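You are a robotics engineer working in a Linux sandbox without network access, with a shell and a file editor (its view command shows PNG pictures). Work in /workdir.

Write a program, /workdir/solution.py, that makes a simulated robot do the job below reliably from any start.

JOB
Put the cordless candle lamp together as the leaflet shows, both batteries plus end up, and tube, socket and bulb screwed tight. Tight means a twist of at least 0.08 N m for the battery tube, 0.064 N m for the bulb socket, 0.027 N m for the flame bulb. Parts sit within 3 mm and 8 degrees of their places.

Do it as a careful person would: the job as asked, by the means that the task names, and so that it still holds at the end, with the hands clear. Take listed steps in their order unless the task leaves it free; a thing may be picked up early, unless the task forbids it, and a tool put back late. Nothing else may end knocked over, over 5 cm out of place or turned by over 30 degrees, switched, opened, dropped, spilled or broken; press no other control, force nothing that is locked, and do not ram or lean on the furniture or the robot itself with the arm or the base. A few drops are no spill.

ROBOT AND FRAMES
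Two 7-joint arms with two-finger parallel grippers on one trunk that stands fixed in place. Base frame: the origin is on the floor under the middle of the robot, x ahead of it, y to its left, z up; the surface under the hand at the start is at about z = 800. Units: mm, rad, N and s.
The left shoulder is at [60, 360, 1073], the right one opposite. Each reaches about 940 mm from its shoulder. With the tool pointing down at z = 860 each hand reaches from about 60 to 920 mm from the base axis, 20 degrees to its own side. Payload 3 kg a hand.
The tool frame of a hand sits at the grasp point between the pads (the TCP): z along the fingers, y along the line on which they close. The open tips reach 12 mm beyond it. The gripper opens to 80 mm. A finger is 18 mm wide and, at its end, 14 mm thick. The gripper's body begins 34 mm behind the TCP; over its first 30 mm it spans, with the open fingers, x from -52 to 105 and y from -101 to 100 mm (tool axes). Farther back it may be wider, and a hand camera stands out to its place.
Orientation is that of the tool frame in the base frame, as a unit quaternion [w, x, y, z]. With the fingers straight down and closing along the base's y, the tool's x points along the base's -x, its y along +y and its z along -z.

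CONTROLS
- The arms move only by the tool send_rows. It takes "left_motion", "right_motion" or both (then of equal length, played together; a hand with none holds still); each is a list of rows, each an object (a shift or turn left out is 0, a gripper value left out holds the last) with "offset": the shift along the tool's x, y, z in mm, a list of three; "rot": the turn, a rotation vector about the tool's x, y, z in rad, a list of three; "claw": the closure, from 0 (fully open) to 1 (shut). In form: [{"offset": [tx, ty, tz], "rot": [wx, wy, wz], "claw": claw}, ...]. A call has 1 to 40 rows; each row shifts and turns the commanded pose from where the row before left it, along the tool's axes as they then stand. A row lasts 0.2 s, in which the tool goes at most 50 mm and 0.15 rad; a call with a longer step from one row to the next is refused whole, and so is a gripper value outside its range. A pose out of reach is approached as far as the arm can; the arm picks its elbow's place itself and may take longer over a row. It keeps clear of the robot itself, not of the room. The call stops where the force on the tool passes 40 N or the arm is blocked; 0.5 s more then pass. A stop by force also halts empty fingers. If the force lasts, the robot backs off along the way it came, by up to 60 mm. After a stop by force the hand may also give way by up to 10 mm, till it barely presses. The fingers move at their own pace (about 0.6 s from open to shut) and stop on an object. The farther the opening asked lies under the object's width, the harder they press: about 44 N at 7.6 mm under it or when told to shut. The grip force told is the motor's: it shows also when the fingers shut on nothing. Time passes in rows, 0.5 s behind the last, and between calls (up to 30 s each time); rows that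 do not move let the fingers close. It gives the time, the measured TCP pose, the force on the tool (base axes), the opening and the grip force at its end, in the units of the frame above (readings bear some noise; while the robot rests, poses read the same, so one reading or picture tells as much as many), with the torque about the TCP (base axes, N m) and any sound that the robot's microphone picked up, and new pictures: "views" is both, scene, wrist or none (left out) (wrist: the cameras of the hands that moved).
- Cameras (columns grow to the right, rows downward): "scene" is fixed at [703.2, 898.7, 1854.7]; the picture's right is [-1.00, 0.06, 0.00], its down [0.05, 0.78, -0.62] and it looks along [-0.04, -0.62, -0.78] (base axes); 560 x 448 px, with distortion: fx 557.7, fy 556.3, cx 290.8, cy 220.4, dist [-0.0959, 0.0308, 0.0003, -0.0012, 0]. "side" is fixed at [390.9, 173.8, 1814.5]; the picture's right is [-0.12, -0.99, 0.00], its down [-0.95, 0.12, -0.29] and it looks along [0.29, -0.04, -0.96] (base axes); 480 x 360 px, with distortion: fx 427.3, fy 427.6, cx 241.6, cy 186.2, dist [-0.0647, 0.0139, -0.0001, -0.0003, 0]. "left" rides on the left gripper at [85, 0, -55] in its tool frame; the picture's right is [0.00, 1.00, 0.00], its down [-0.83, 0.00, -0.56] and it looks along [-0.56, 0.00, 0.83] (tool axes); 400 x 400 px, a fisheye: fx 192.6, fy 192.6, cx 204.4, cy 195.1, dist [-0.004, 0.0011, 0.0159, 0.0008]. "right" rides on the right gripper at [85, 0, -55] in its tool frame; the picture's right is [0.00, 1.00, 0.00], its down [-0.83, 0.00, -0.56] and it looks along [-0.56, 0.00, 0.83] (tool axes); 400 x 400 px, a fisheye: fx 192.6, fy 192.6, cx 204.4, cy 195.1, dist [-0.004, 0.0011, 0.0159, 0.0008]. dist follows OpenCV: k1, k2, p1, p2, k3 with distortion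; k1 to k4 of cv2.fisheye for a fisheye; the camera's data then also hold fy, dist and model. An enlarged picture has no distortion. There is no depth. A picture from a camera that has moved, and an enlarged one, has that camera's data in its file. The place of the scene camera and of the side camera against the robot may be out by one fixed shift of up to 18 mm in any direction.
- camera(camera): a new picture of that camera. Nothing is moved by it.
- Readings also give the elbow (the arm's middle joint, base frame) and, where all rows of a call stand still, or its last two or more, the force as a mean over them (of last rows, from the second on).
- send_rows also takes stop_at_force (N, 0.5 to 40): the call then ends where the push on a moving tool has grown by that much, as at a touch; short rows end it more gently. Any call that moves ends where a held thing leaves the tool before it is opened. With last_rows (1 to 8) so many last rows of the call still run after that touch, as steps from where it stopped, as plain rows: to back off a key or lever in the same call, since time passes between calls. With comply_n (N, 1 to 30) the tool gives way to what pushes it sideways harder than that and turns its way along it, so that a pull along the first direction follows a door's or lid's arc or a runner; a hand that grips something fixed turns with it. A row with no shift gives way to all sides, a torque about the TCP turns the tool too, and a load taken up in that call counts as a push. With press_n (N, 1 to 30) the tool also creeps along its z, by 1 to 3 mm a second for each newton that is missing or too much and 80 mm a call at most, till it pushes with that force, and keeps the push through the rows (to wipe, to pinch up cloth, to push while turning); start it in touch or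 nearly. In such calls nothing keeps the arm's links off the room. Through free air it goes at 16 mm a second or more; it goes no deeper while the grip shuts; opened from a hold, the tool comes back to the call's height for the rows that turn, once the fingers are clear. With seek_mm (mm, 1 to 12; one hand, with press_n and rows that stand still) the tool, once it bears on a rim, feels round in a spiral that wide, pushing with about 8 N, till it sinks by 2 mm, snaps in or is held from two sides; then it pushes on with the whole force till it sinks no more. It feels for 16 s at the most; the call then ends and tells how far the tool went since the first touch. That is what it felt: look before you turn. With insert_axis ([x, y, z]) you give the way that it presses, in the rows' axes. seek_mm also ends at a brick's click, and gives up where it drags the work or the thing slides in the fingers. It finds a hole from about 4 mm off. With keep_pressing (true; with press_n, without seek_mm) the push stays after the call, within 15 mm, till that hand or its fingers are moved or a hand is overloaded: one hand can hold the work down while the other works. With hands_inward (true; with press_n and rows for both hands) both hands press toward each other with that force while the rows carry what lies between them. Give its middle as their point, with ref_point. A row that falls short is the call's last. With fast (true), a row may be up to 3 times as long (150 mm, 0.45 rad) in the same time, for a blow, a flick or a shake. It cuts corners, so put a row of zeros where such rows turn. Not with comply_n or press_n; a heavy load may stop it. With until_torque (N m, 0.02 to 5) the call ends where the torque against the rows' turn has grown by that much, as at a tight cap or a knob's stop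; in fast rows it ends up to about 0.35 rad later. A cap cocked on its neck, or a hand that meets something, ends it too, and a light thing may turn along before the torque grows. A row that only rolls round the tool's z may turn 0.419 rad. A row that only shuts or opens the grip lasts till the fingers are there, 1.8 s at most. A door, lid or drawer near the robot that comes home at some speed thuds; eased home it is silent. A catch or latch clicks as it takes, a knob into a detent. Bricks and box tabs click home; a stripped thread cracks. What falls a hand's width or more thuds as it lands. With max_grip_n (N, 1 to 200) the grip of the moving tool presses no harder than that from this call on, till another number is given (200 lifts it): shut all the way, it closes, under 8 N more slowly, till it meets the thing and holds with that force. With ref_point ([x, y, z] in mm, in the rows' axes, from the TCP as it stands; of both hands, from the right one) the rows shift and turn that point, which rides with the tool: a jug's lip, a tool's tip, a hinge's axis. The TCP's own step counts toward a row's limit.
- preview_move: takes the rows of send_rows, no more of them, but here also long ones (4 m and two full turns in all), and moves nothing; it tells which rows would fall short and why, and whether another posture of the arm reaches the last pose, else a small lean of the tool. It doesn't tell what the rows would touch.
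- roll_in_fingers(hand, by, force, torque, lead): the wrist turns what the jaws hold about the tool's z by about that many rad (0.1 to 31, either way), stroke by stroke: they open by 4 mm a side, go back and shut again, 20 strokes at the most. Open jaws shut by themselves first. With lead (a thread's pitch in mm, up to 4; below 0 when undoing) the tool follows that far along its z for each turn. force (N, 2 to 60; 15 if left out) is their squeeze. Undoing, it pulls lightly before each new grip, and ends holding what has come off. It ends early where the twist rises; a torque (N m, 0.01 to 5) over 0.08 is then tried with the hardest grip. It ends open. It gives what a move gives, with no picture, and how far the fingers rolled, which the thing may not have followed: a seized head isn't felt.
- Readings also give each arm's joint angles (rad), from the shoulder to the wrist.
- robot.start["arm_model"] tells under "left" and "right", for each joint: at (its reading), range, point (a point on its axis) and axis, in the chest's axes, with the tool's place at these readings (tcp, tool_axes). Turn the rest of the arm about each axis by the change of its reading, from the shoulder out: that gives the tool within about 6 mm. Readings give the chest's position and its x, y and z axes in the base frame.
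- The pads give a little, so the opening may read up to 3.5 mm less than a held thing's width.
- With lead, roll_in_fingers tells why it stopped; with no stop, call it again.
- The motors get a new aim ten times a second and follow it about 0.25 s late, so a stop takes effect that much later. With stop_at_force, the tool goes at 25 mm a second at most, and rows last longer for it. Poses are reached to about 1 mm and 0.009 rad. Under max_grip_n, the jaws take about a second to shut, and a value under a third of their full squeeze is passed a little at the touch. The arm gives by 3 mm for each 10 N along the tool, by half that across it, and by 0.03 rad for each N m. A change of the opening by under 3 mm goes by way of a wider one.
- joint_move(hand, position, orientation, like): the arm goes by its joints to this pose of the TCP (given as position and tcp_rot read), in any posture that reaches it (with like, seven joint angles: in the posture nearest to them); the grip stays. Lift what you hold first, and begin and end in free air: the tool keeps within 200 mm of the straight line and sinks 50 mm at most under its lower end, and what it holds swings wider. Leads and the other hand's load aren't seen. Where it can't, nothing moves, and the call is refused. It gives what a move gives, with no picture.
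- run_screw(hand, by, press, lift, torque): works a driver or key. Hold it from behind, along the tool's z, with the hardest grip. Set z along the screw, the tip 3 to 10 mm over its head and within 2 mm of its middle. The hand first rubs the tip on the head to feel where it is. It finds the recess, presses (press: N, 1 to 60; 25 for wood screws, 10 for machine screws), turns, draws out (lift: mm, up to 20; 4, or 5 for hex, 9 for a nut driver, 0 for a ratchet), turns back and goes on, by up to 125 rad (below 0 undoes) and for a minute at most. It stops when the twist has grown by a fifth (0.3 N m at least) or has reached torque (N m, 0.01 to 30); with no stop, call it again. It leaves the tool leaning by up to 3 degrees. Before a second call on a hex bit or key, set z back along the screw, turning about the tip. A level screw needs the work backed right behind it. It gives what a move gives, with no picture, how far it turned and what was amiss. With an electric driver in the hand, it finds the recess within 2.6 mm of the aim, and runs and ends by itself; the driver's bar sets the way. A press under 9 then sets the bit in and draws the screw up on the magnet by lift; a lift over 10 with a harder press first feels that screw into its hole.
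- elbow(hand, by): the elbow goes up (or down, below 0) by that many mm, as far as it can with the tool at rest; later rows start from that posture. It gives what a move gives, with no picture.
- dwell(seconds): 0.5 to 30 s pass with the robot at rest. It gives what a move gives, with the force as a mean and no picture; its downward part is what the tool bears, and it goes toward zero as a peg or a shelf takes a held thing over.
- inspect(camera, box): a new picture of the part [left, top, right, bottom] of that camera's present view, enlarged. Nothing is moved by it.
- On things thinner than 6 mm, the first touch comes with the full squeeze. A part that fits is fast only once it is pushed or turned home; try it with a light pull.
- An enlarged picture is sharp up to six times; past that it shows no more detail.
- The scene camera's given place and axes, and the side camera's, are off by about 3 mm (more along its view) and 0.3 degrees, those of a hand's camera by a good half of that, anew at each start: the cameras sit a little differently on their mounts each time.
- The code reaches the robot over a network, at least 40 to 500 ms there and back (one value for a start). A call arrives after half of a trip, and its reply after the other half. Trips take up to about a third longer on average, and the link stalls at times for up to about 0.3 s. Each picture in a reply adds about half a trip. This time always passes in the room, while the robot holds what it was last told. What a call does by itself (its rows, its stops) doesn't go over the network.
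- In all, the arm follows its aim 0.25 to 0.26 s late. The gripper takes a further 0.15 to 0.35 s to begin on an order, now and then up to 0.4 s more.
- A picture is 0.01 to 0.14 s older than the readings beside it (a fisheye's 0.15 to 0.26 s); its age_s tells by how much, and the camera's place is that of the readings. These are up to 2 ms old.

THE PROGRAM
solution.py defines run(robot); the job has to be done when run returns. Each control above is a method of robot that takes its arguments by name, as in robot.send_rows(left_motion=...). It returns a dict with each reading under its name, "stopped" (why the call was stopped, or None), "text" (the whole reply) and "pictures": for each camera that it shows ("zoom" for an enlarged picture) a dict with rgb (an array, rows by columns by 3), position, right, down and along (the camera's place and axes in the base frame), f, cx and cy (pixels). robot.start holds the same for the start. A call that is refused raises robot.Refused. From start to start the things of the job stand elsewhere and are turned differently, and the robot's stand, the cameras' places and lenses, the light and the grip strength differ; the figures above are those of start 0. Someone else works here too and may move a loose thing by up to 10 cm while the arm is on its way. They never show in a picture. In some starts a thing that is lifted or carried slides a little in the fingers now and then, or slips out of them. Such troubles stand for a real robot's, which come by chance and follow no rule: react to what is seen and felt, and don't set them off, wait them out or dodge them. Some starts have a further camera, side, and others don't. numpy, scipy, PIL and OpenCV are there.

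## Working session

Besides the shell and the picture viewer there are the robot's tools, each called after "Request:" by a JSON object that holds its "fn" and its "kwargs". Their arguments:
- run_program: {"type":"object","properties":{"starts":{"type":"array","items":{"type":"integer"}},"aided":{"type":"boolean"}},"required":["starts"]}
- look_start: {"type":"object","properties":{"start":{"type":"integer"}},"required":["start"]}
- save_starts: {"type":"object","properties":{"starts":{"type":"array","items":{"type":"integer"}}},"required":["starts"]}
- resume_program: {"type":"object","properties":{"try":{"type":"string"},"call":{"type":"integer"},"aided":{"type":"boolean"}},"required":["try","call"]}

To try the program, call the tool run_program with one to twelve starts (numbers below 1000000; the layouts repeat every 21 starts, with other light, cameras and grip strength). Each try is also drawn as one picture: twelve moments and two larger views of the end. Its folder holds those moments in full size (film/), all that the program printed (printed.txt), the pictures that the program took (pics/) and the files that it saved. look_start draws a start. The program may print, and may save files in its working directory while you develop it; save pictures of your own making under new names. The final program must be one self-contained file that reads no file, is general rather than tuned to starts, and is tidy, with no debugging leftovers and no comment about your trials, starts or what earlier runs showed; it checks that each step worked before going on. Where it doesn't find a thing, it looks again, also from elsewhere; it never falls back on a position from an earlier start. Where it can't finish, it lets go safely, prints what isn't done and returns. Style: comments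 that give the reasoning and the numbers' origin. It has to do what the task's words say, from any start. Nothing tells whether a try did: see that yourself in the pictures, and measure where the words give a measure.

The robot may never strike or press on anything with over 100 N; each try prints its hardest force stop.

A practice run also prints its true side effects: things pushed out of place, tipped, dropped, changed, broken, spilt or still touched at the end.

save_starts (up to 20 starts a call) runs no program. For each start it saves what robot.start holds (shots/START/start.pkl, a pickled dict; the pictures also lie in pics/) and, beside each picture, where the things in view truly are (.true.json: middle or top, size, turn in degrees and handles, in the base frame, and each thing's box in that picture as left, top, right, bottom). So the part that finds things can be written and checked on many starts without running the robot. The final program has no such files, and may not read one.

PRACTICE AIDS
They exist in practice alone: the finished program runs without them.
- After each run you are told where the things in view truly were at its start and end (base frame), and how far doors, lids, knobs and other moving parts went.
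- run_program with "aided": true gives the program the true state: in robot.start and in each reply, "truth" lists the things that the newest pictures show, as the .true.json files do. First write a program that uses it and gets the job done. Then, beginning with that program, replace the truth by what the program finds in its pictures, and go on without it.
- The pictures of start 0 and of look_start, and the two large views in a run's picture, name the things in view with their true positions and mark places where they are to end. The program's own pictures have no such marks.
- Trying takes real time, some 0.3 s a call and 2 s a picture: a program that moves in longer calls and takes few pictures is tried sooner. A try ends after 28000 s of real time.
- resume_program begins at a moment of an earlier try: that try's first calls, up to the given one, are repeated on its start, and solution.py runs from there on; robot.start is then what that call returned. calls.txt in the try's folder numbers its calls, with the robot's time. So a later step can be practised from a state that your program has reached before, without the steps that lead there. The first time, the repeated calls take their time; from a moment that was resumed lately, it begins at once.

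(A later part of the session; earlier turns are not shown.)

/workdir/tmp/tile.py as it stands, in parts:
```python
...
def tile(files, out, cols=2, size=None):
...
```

```bash
cd /workdir; ls; ls dev tmp runs; cat dev/xlib.py; cat dev/x1.py; cat tmp/tile.py
```

```text
dev
pics
runs
shots
solution.py
start0
tmp
dev:
x1.py
xlib.py

runs:
002_start7
003_start7
004_start5
005_start5
006_start5
007_start5
008_start5
009_start5
010_start5
011_start5
012_start5
013_start21
013_start22
013_start23
013_start24
013_start25
013_start26
013_start27
013_start28
013_start29
013_start30
013_start31
013_start32

tmp:
a.png
b.png
lay.py
sheet0.png
sheet1.png
tile.py
import numpy as np, cv2, pickle, time
from scipy.spatial.transform import Rotation as Rot
np.set_printoptions(precision=2, suppress=True, linewidth=200)
def q2R(q): return Rot.from_quat([q[1],q[2],q[3],q[0]]).as_matrix()
def down(yaw): return Rot.from_rotvec([0,0,yaw]).as_matrix()@np.diag([-1.,1,-1])
PICS={}
def save(n,p):
    cv2.imwrite(n+'.png',p['rgb'][:,:,::-1]); PICS[n]=p
    pickle.dump(p,open(n+'.pkl','wb'))
def project(p,X):
    d=np.atleast_2d(X)-p['position']; x=d@p['right']; y=d@p['down']; z=d@p['along']
    if p.get('model')=='fisheye':
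        r=np.hypot(x,y)+1e-9; t=np.arctan2(r,z); k=p['dist']; td=t*(1+k[0]*t**2+k[1]*t**4+k[2]*t**6+k[3]*t**8)
        return np.c_[p['cx']+p['f']*td*x/r,p['cy']+p['fy']*td*y/r]
    x=x/z;y=y/z
    if p.get('model')=='radial':
        k=p['dist']; r2=x*x+y*y; g=1+k[0]*r2+k[1]*r2**2+k[4]*r2**3
        x,y=x*g+2*k[2]*x*y+k[3]*(r2+2*x*x),y*g+k[2]*(r2+2*y*y)+2*k[3]*x*y
    return np.c_[p['cx']+p['f']*x,p['cy']+p.get('fy',p['f'])*y]
class Arm:
    def __init__(s,robot,side):
        s.robot=robot; s.side=side; s.up(robot.start); s.sync()
    def sync(s): s.cp=s.p.copy(); s.cR=s.R.copy()
    def up(s,r,show=None):
        k=s.side; s.r=r
        if k+'_position' in r:
            s.p=np.array(r[k+'_position']); s.R=q2R(r[k+'_tcp_rot']); s.f=np.array(r[k+'_force']); s.t=np.array(r[k+'_ft_torque']); s.w=r[k+'_grip_width']; s.q=np.array(r[k+'_joint angles']); s.g=r[k+'_gripper_force']
        if show is not None:
            rv=Rot.from_matrix(s.R@np.diag([-1.,1,-1])).as_rotvec()
            extra=[l for l in r['text'].split('\n') if not l.startswith(('left_','right_','chest','clock')) and 'joints allow' not in l]
            print(f"[{show}] t={r.get('clock')} p={s.p} rv={np.round(rv,3).tolist()} F={s.f} T={np.round(s.t,3).tolist()} w={s.w} g={s.g} {[e[:150] for e in extra if 'stops so far' not in e]}")
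        return r
    def rows(s,p,R,step=40,turn=0.14,claw=None,p0=None,R0=None):
        p0=s.cp if p0 is None else p0; R0=s.cR if R0 is None else R0
        rv=Rot.from_matrix(R0.T@R).as_rotvec(); d=np.array(p)-p0
        n=int(max(1,np.ceil(np.linalg.norm(d)/step),np.ceil(np.linalg.norm(rv)/turn)))
        rows=[]
        for i in range(n):
            Ri=R0@Rot.from_rotvec(rv*i/n).as_matrix()
            row={'offset':(Ri.T@d/n).tolist(),'rot':(rv/n).tolist()}
            if claw is not None: row['claw']=claw
            rows.append(row)
        return rows
    def send(s,rows,show='',**kw):
        r=s.up(s.robot.send_rows(**{s.side+'_motion':rows},**kw),show)
        for row in rows:
            s.cp=s.cp+s.cR@np.array(row.get('offset',[0,0,0.])); s.cR=s.cR@Rot.from_rotvec(row.get('rot',[0,0,0.])).as_matrix()
        if r['stopped'] or 'press_n' in kw or 'reach' in r['text']:
            s.cp=s.p.copy()
            if Rot.from_matrix(s.cR.T@s.R).magnitude()>0.012: s.cR=s.R.copy()
        return r
    def roll(s,**kw):
        r=s.up(s.robot.roll_in_fingers(hand=s.side,**kw),f'roll {kw}'); s.sync(); return r
    def go(s,p,R=None,step=40,claw=None,show='go',**kw):
        R=s.cR if R is None else R
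        return s.send(s.rows(p,R,step,claw=claw)+([] if 'stop_at_force' in kw else [{}]),show+f' {np.array(p)}',**kw)
    def grip(s,w,**kw):
        return s.send([{'claw':float(np.clip(1-w/80,0,1))}],f'grip {w}',**kw)
    def cam(s):
        return dict(position=s.p+s.R@[85,0,-55],right=s.R@[0,1,0],down=s.R@[-.8268,0,-.5625],along=s.R@[-.5625,0,.8268],f=192.6,fy=192.6,cx=204.4,cy=195.1,dist=[-0.004,0.0011,0.0159,0.0008],model='fisheye')
    def zoom(s,name,X,half):
        c=s.cam(); u,v=project(c,X)[0]; h=half/np.linalg.norm(np.array(X)-c['position'])*192.6
        r=s.robot.inspect(camera=s.side,box=[int(u-h),int(v-h),int(u+h),int(v+h)]); save(name,r['pictures']['zoom']); return r
def fixed_zoom(robot,cam,name,X,half):
    c=FIX[cam]; u,v=project(c,X)[0]; h=half/np.linalg.norm(np.array(X)-c['position'])*c['f']
    r=robot.inspect(camera=cam,box=[int(u-h),int(v-h),int(u+h),int(v+h)]); save(name,r['pictures']['zoom']); return r
FIX={}
def setup(robot):
    for c in('scene','side'):
        FIX[c]=robot.start['pictures'][c] if c in robot.start.get('pictures',{}) else robot.camera(camera=c)['pictures'][c]
    return Arm(robot,'left'),Arm(robot,'right')
def truth(r,name): return [t for t in r.get('truth',[]) if name in t['name']]
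def showtruth(r,*names):
    for t in r.get('truth',[]):
        if any(n in t['name'] for n in names): print('     TRUE',{k:v for k,v in t.items() if k not in('size','box')})
def look_R(dirn):
    # tool frame whose camera looks along dirn, camera side up
    a=np.array(dirn,float); a/=np.linalg.norm(a); r=np.cross([0,0,1.],a); r/=np.linalg.norm(r); d=np.cross(a,r)
    C=np.c_[[0,1,0],[-.8268,0,-.5625],[-.5625,0,.8268]]
    return Rot.from_matrix(np.c_[r,d,a]@C.T).as_matrix()
def lean(yaw,tilt):
    return down(yaw)@Rot.from_rotvec([0,-tilt,0]).as_matrix()
def resume(robot):
    robot.start=robot.dwell(seconds=0.5)
    return Arm(robot,'left'),Arm(robot,'right')
def yaws(r,*names): return [ (t['yaw'],t['centre'],t['tilt']) for n in names for t in truth(r,n)[:1]]
def twist_curve(A,robot,steps,names,press=15,still=6):
    for a in steps:
        kw=dict(press_n=press) if press else {}
        r=A.send([{'rot':[0,0,a]}]+[{}]*still,None,views='wrist',**kw)
        yaw=Rot.from_matrix(A.R@np.diag([-1.,1,-1])).as_rotvec()[2]
        print(f'{a:+.2f} hand {np.degrees(yaw):.1f} z {A.p[2]} Fz {A.f[2]} Tz {A.t[2]}',yaws(r,*names),r['stopped'],r.get('sound',''),[l for l in r['text'].split('\n') if not l.startswith(('left_','right_','chest','clock')) and 'joints allow' not in l])
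def fine(A,p,R=None,n=4,tol=0.25):
    R=A.R if R is None else R
    for i in range(n):
        A.go(p,R,show='   fine')
        if np.linalg.norm(A.p-p)<tol: break
def run(robot):
    L,R=Arm(robot,'left'),Arm(robot,'right')
    D=[]
    def keep(tag,A,r):
        for c,p in r['pictures'].items():
            D.append(dict(tag=tag,cam=c,side=A.side,pic=p,p=A.p.copy(),R=A.R.copy(),w=A.w,truth=r.get('truth')))
    def ins(tag,A,box): keep(tag,A,robot.inspect(camera=A.side,box=box))
    def fingers(A):
        ins('f80',A,[85,225,175,315]); ins('f80',A,[235,225,325,315])
    def survey(A,y):
        A.go([640,y,1130],lean(0,0.17),step=48,views='wrist',show=None or ''); keep('wide',A,A.r)
        ins('sur',A,[55,55,235,235]); ins('sur',A,[175,55,355,235])
    L.go([500,380,1130],down(0),step=48)
    survey(R,-290); fingers(R)
    survey(R,-60)
    R.grip(0); ins('f0',R,[165,225,245,305]); R.go([560,-300,1130],down(0),step=48,claw=0)
    survey(L,170); fingers(L)
    L.grip(0); ins('f0',L,[165,225,245,305])
    pickle.dump(D,open('data.pkl','wb'))
import sys, cv2, numpy as np
def tile(files, out, cols=2, size=None):
    ims=[cv2.imread(f) if isinstance(f,str) else f for f in files]
    if size: ims=[cv2.resize(i,None,fx=size/max(i.shape[:2]),fy=size/max(i.shape[:2]),interpolation=cv2.INTER_AREA if size<max(i.shape[:2]) else cv2.INTER_CUBIC) for i in ims]
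    h=max(i.shape[0] for i in ims); w=max(i.shape[1] for i in ims)
    rows=(len(ims)+cols-1)//cols
    S=np.zeros((rows*h,cols*w,3),np.uint8)
    for k,i in enumerate(ims):
        S[k//cols*h:k//cols*h+i.shape[0],k%cols*w:k%cols*w+i.shape[1]]=i
    cv2.imwrite(out,S)
if __name__=='__main__':
    tile(sys.argv[4:],sys.argv[1],int(sys.argv[2]),int(sys.argv[3]) or None)
```

View /workdir/start0/pics/000_scene.png

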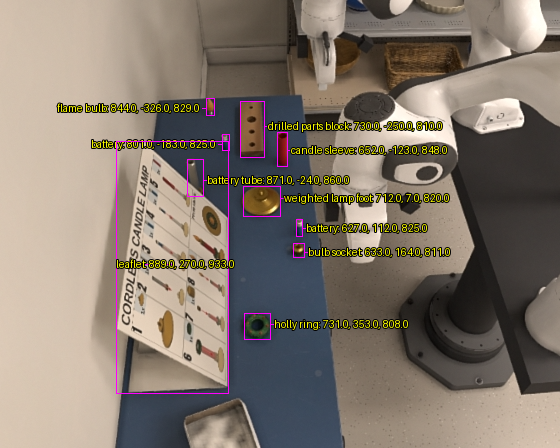

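```bash
cd /workdir; cat > tmp/v1.py <<'E'
import pickle,sys,cv2,numpy as np
sys.path.insert(0,'tmp')
from tile import tile
D=pickle.load(open('runs/013_start21/data.pkl','rb'))
for d in D: print(d['tag'],d['cam'],d['side'],d['pic']['rgb'].shape,d['p'],[k for k in d['pic'] if k!='rgb'], d['pic']['f'])
tile([d['pic']['rgb'][:,:,::-1].copy() for d in D],'tmp/a.png',4)
print(D[0]['truth'])
E
python tmp/v1.py
```

```text
wide right right (400, 400, 3) [ 640.1 -287.1 1129.7] ['position', 'right', 'down', 'along', 'f', 'cx', 'cy', 'fy', 'dist', 'model', 'age_s'] 192.6
sur zoom right (400, 400, 3) [ 640.1 -287.1 1129.7] ['position', 'right', 'down', 'along', 'f', 'cx', 'cy', 'age_s'] 275.7
sur zoom right (400, 400, 3) [ 640.1 -287.1 1129.7] ['position', 'right', 'down', 'along', 'f', 'cx', 'cy', 'age_s'] 274.2
f80 zoom right (400, 400, 3) [ 640.1 -287.1 1129.7] ['position', 'right', 'down', 'along', 'f', 'cx', 'cy', 'age_s'] 580.0
f80 zoom right (400, 400, 3) [ 640.1 -287.1 1129.7] ['position', 'right', 'down', 'along', 'f', 'cx', 'cy', 'age_s'] 576.7
wide right right (400, 400, 3) [ 638.1  -58.4 1127.8] ['position', 'right', 'down', 'along', 'f', 'cx', 'cy', 'fy', 'dist', 'model', 'age_s'] 192.6
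sur zoom right (400, 400, 3) [ 638.1  -58.4 1127.8] ['position', 'right', 'down', 'along', 'f', 'cx', 'cy', 'age_s'] 275.7
sur zoom right (400, 400, 3) [ 638.1  -58.4 1127.8] ['position', 'right', 'down', 'along', 'f', 'cx', 'cy', 'age_s'] 274.2
f0 zoom right (400, 400, 3) [ 638.1  -58.6 1127.8] ['position', 'right', 'down', 'along', 'f', 'cx', 'cy', 'age_s'] 804.7
wide left left (400, 400, 3) [ 637.6  169.8 1129.6] ['position', 'right', 'down', 'along', 'f', 'cx', 'cy', 'fy', 'dist', 'model', 'age_s'] 192.6
sur zoom left (400, 400, 3) [ 637.6  169.8 1129.6] ['position', 'right', 'down', 'along', 'f', 'cx', 'cy', 'age_s'] 275.7
sur zoom left (400, 400, 3) [ 637.6  169.8 1129.6] ['position', 'right', 'down', 'along', 'f', 'cx', 'cy', 'age_s'] 274.2
f80 zoom left (400, 400, 3) [ 637.6  169.8 1129.6] ['position', 'right', 'down', 'along', 'f', 'cx', 'cy', 'age_s'] 580.0
f80 zoom left (400, 400, 3) [ 637.6  169.8 1129.6] ['position', 'right', 'down', 'along', 'f', 'cx', 'cy', 'age_s'] 576.7
f0 zoom left (400, 400, 3) [ 637.9  170.5 1130.2] ['position', 'right', 'down', 'along', 'f', 'cx', 'cy', 'age_s'] 804.7
[{'name': 'weighted lamp foot', 'centre': [712.0, 8.0, 820.0], 'size': [94.0, 94.0, 40.0], 'yaw': -61.0, 'tilt': 0, 'foot_top_z': [800.0, 840.0]}, {'name': 'battery', 'centre': [801.0, -183.0, 825.0], 'size': [14.0, 14.0, 50.0], 'yaw': -78.0, 'tilt': 0, 'foot_top_z': [800.0, 850.0]}, {'name': 'battery', 'centre': [627.0, 112.0, 825.0], 'size': [14.0, 14.0, 50.0], 'yaw': 124.0, 'tilt': 0, 'foot_top_z': [800.0, 850.0]}, {'name': 'candle sleeve', 'centre': [652.0, -123.0, 848.0], 'size': [25.0, 25.0, 96.0], 'yaw': -138.0, 'tilt': 0, 'foot_top_z': [800.0, 896.0]}, {'name': 'holly ring', 'centre': [730.0, 353.0, 808.0], 'size': [52.0, 52.0, 16.0], 'yaw': 167.0, 'tilt': 0, 'foot_top_z':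 [800.0, 816.0]}, {'name': 'battery tube', 'centre': [871.0, -23.0, 860.0], 'size': [32.0, 32.0, 120.0], 'yaw': 111.0, 'tilt': 0, 'foot_top_z': [800.0, 920.0]}, {'name': 'bulb socket', 'centre': [633.0, 164.0, 811.0], 'size': [26.0, 26.0, 22.0], 'yaw': 15.0, 'tilt': 0, 'foot_top_z': [800.0, 822.0]}, {'name': 'flame bulb', 'centre': [844.0, -326.0, 829.0], 'size': [21.0, 21.0, 59.0], 'yaw': 154.0, 'tilt': 0, 'foot_top_z': [800.0, 859.0]}, {'name': 'drilled parts block', 'centre': [730.0, -250.0, 810.0], 'size': [200.0, 60.0, 20.0], 'yaw': -90.0, 'tilt': 0, 'foot_top_z': [800.0, 820.0]}]
```

View /workdir/tmp/a.png

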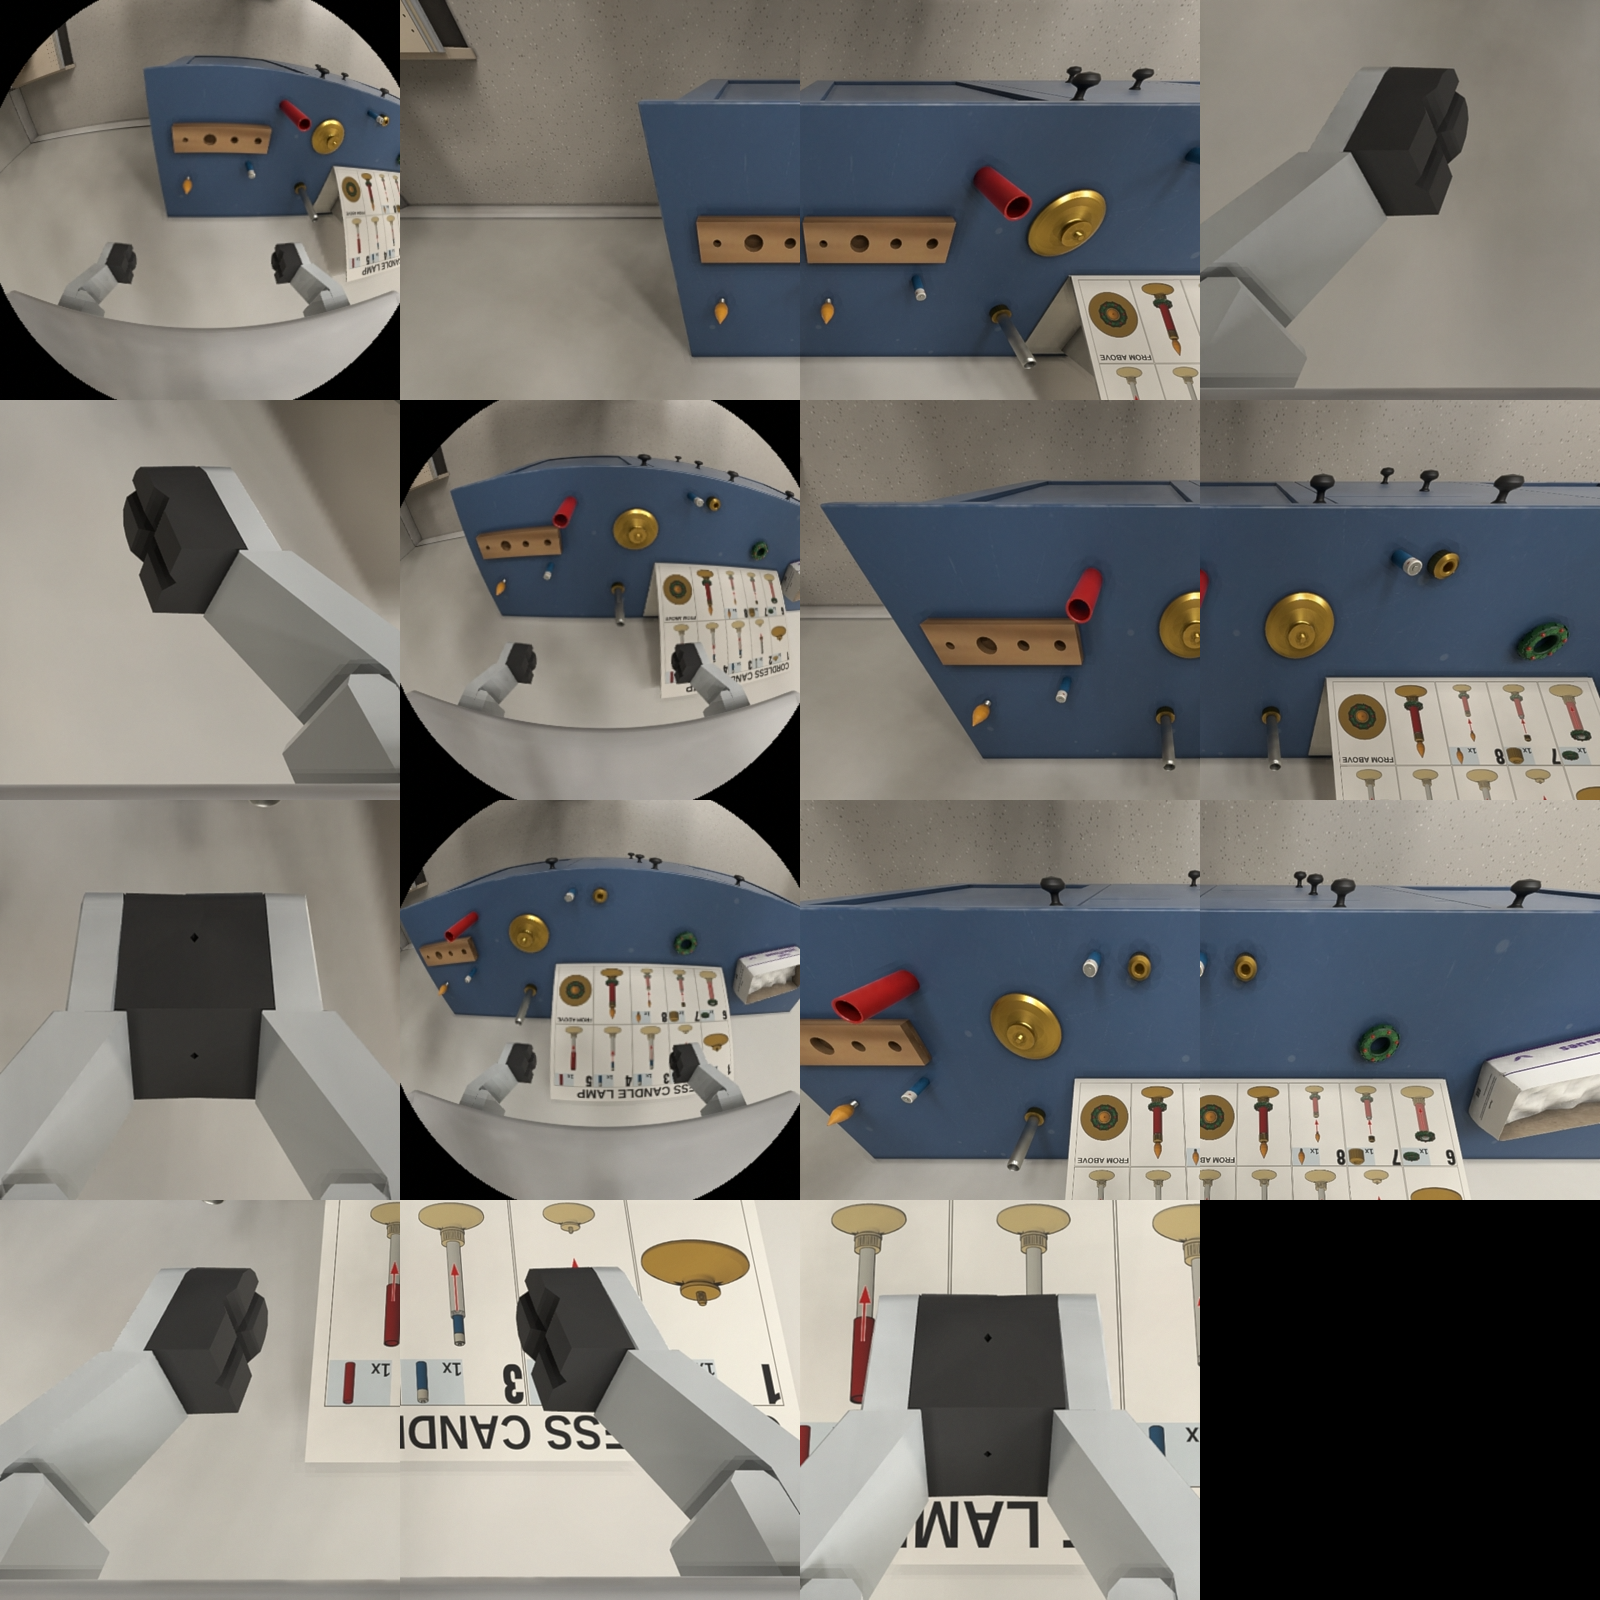

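```bash
cd /workdir; cat > tmp/v1.py <<'E'
import pickle,sys,cv2,numpy as np
sys.path.insert(0,'tmp')
from tile import tile
ims=[]
for s in range(22,33):
    D=pickle.load(open(f'runs/013_start{s}/data.pkl','rb'))
    ims+=[D[i]['pic']['rgb'][:,:,::-1].copy() for i in (6,7,10,11)]
tile(ims[:24],'tmp/a.png',4,380)
tile(ims[24:],'tmp/b.png',4,380)
E
python tmp/v1.py
```

```text
(no output)
```

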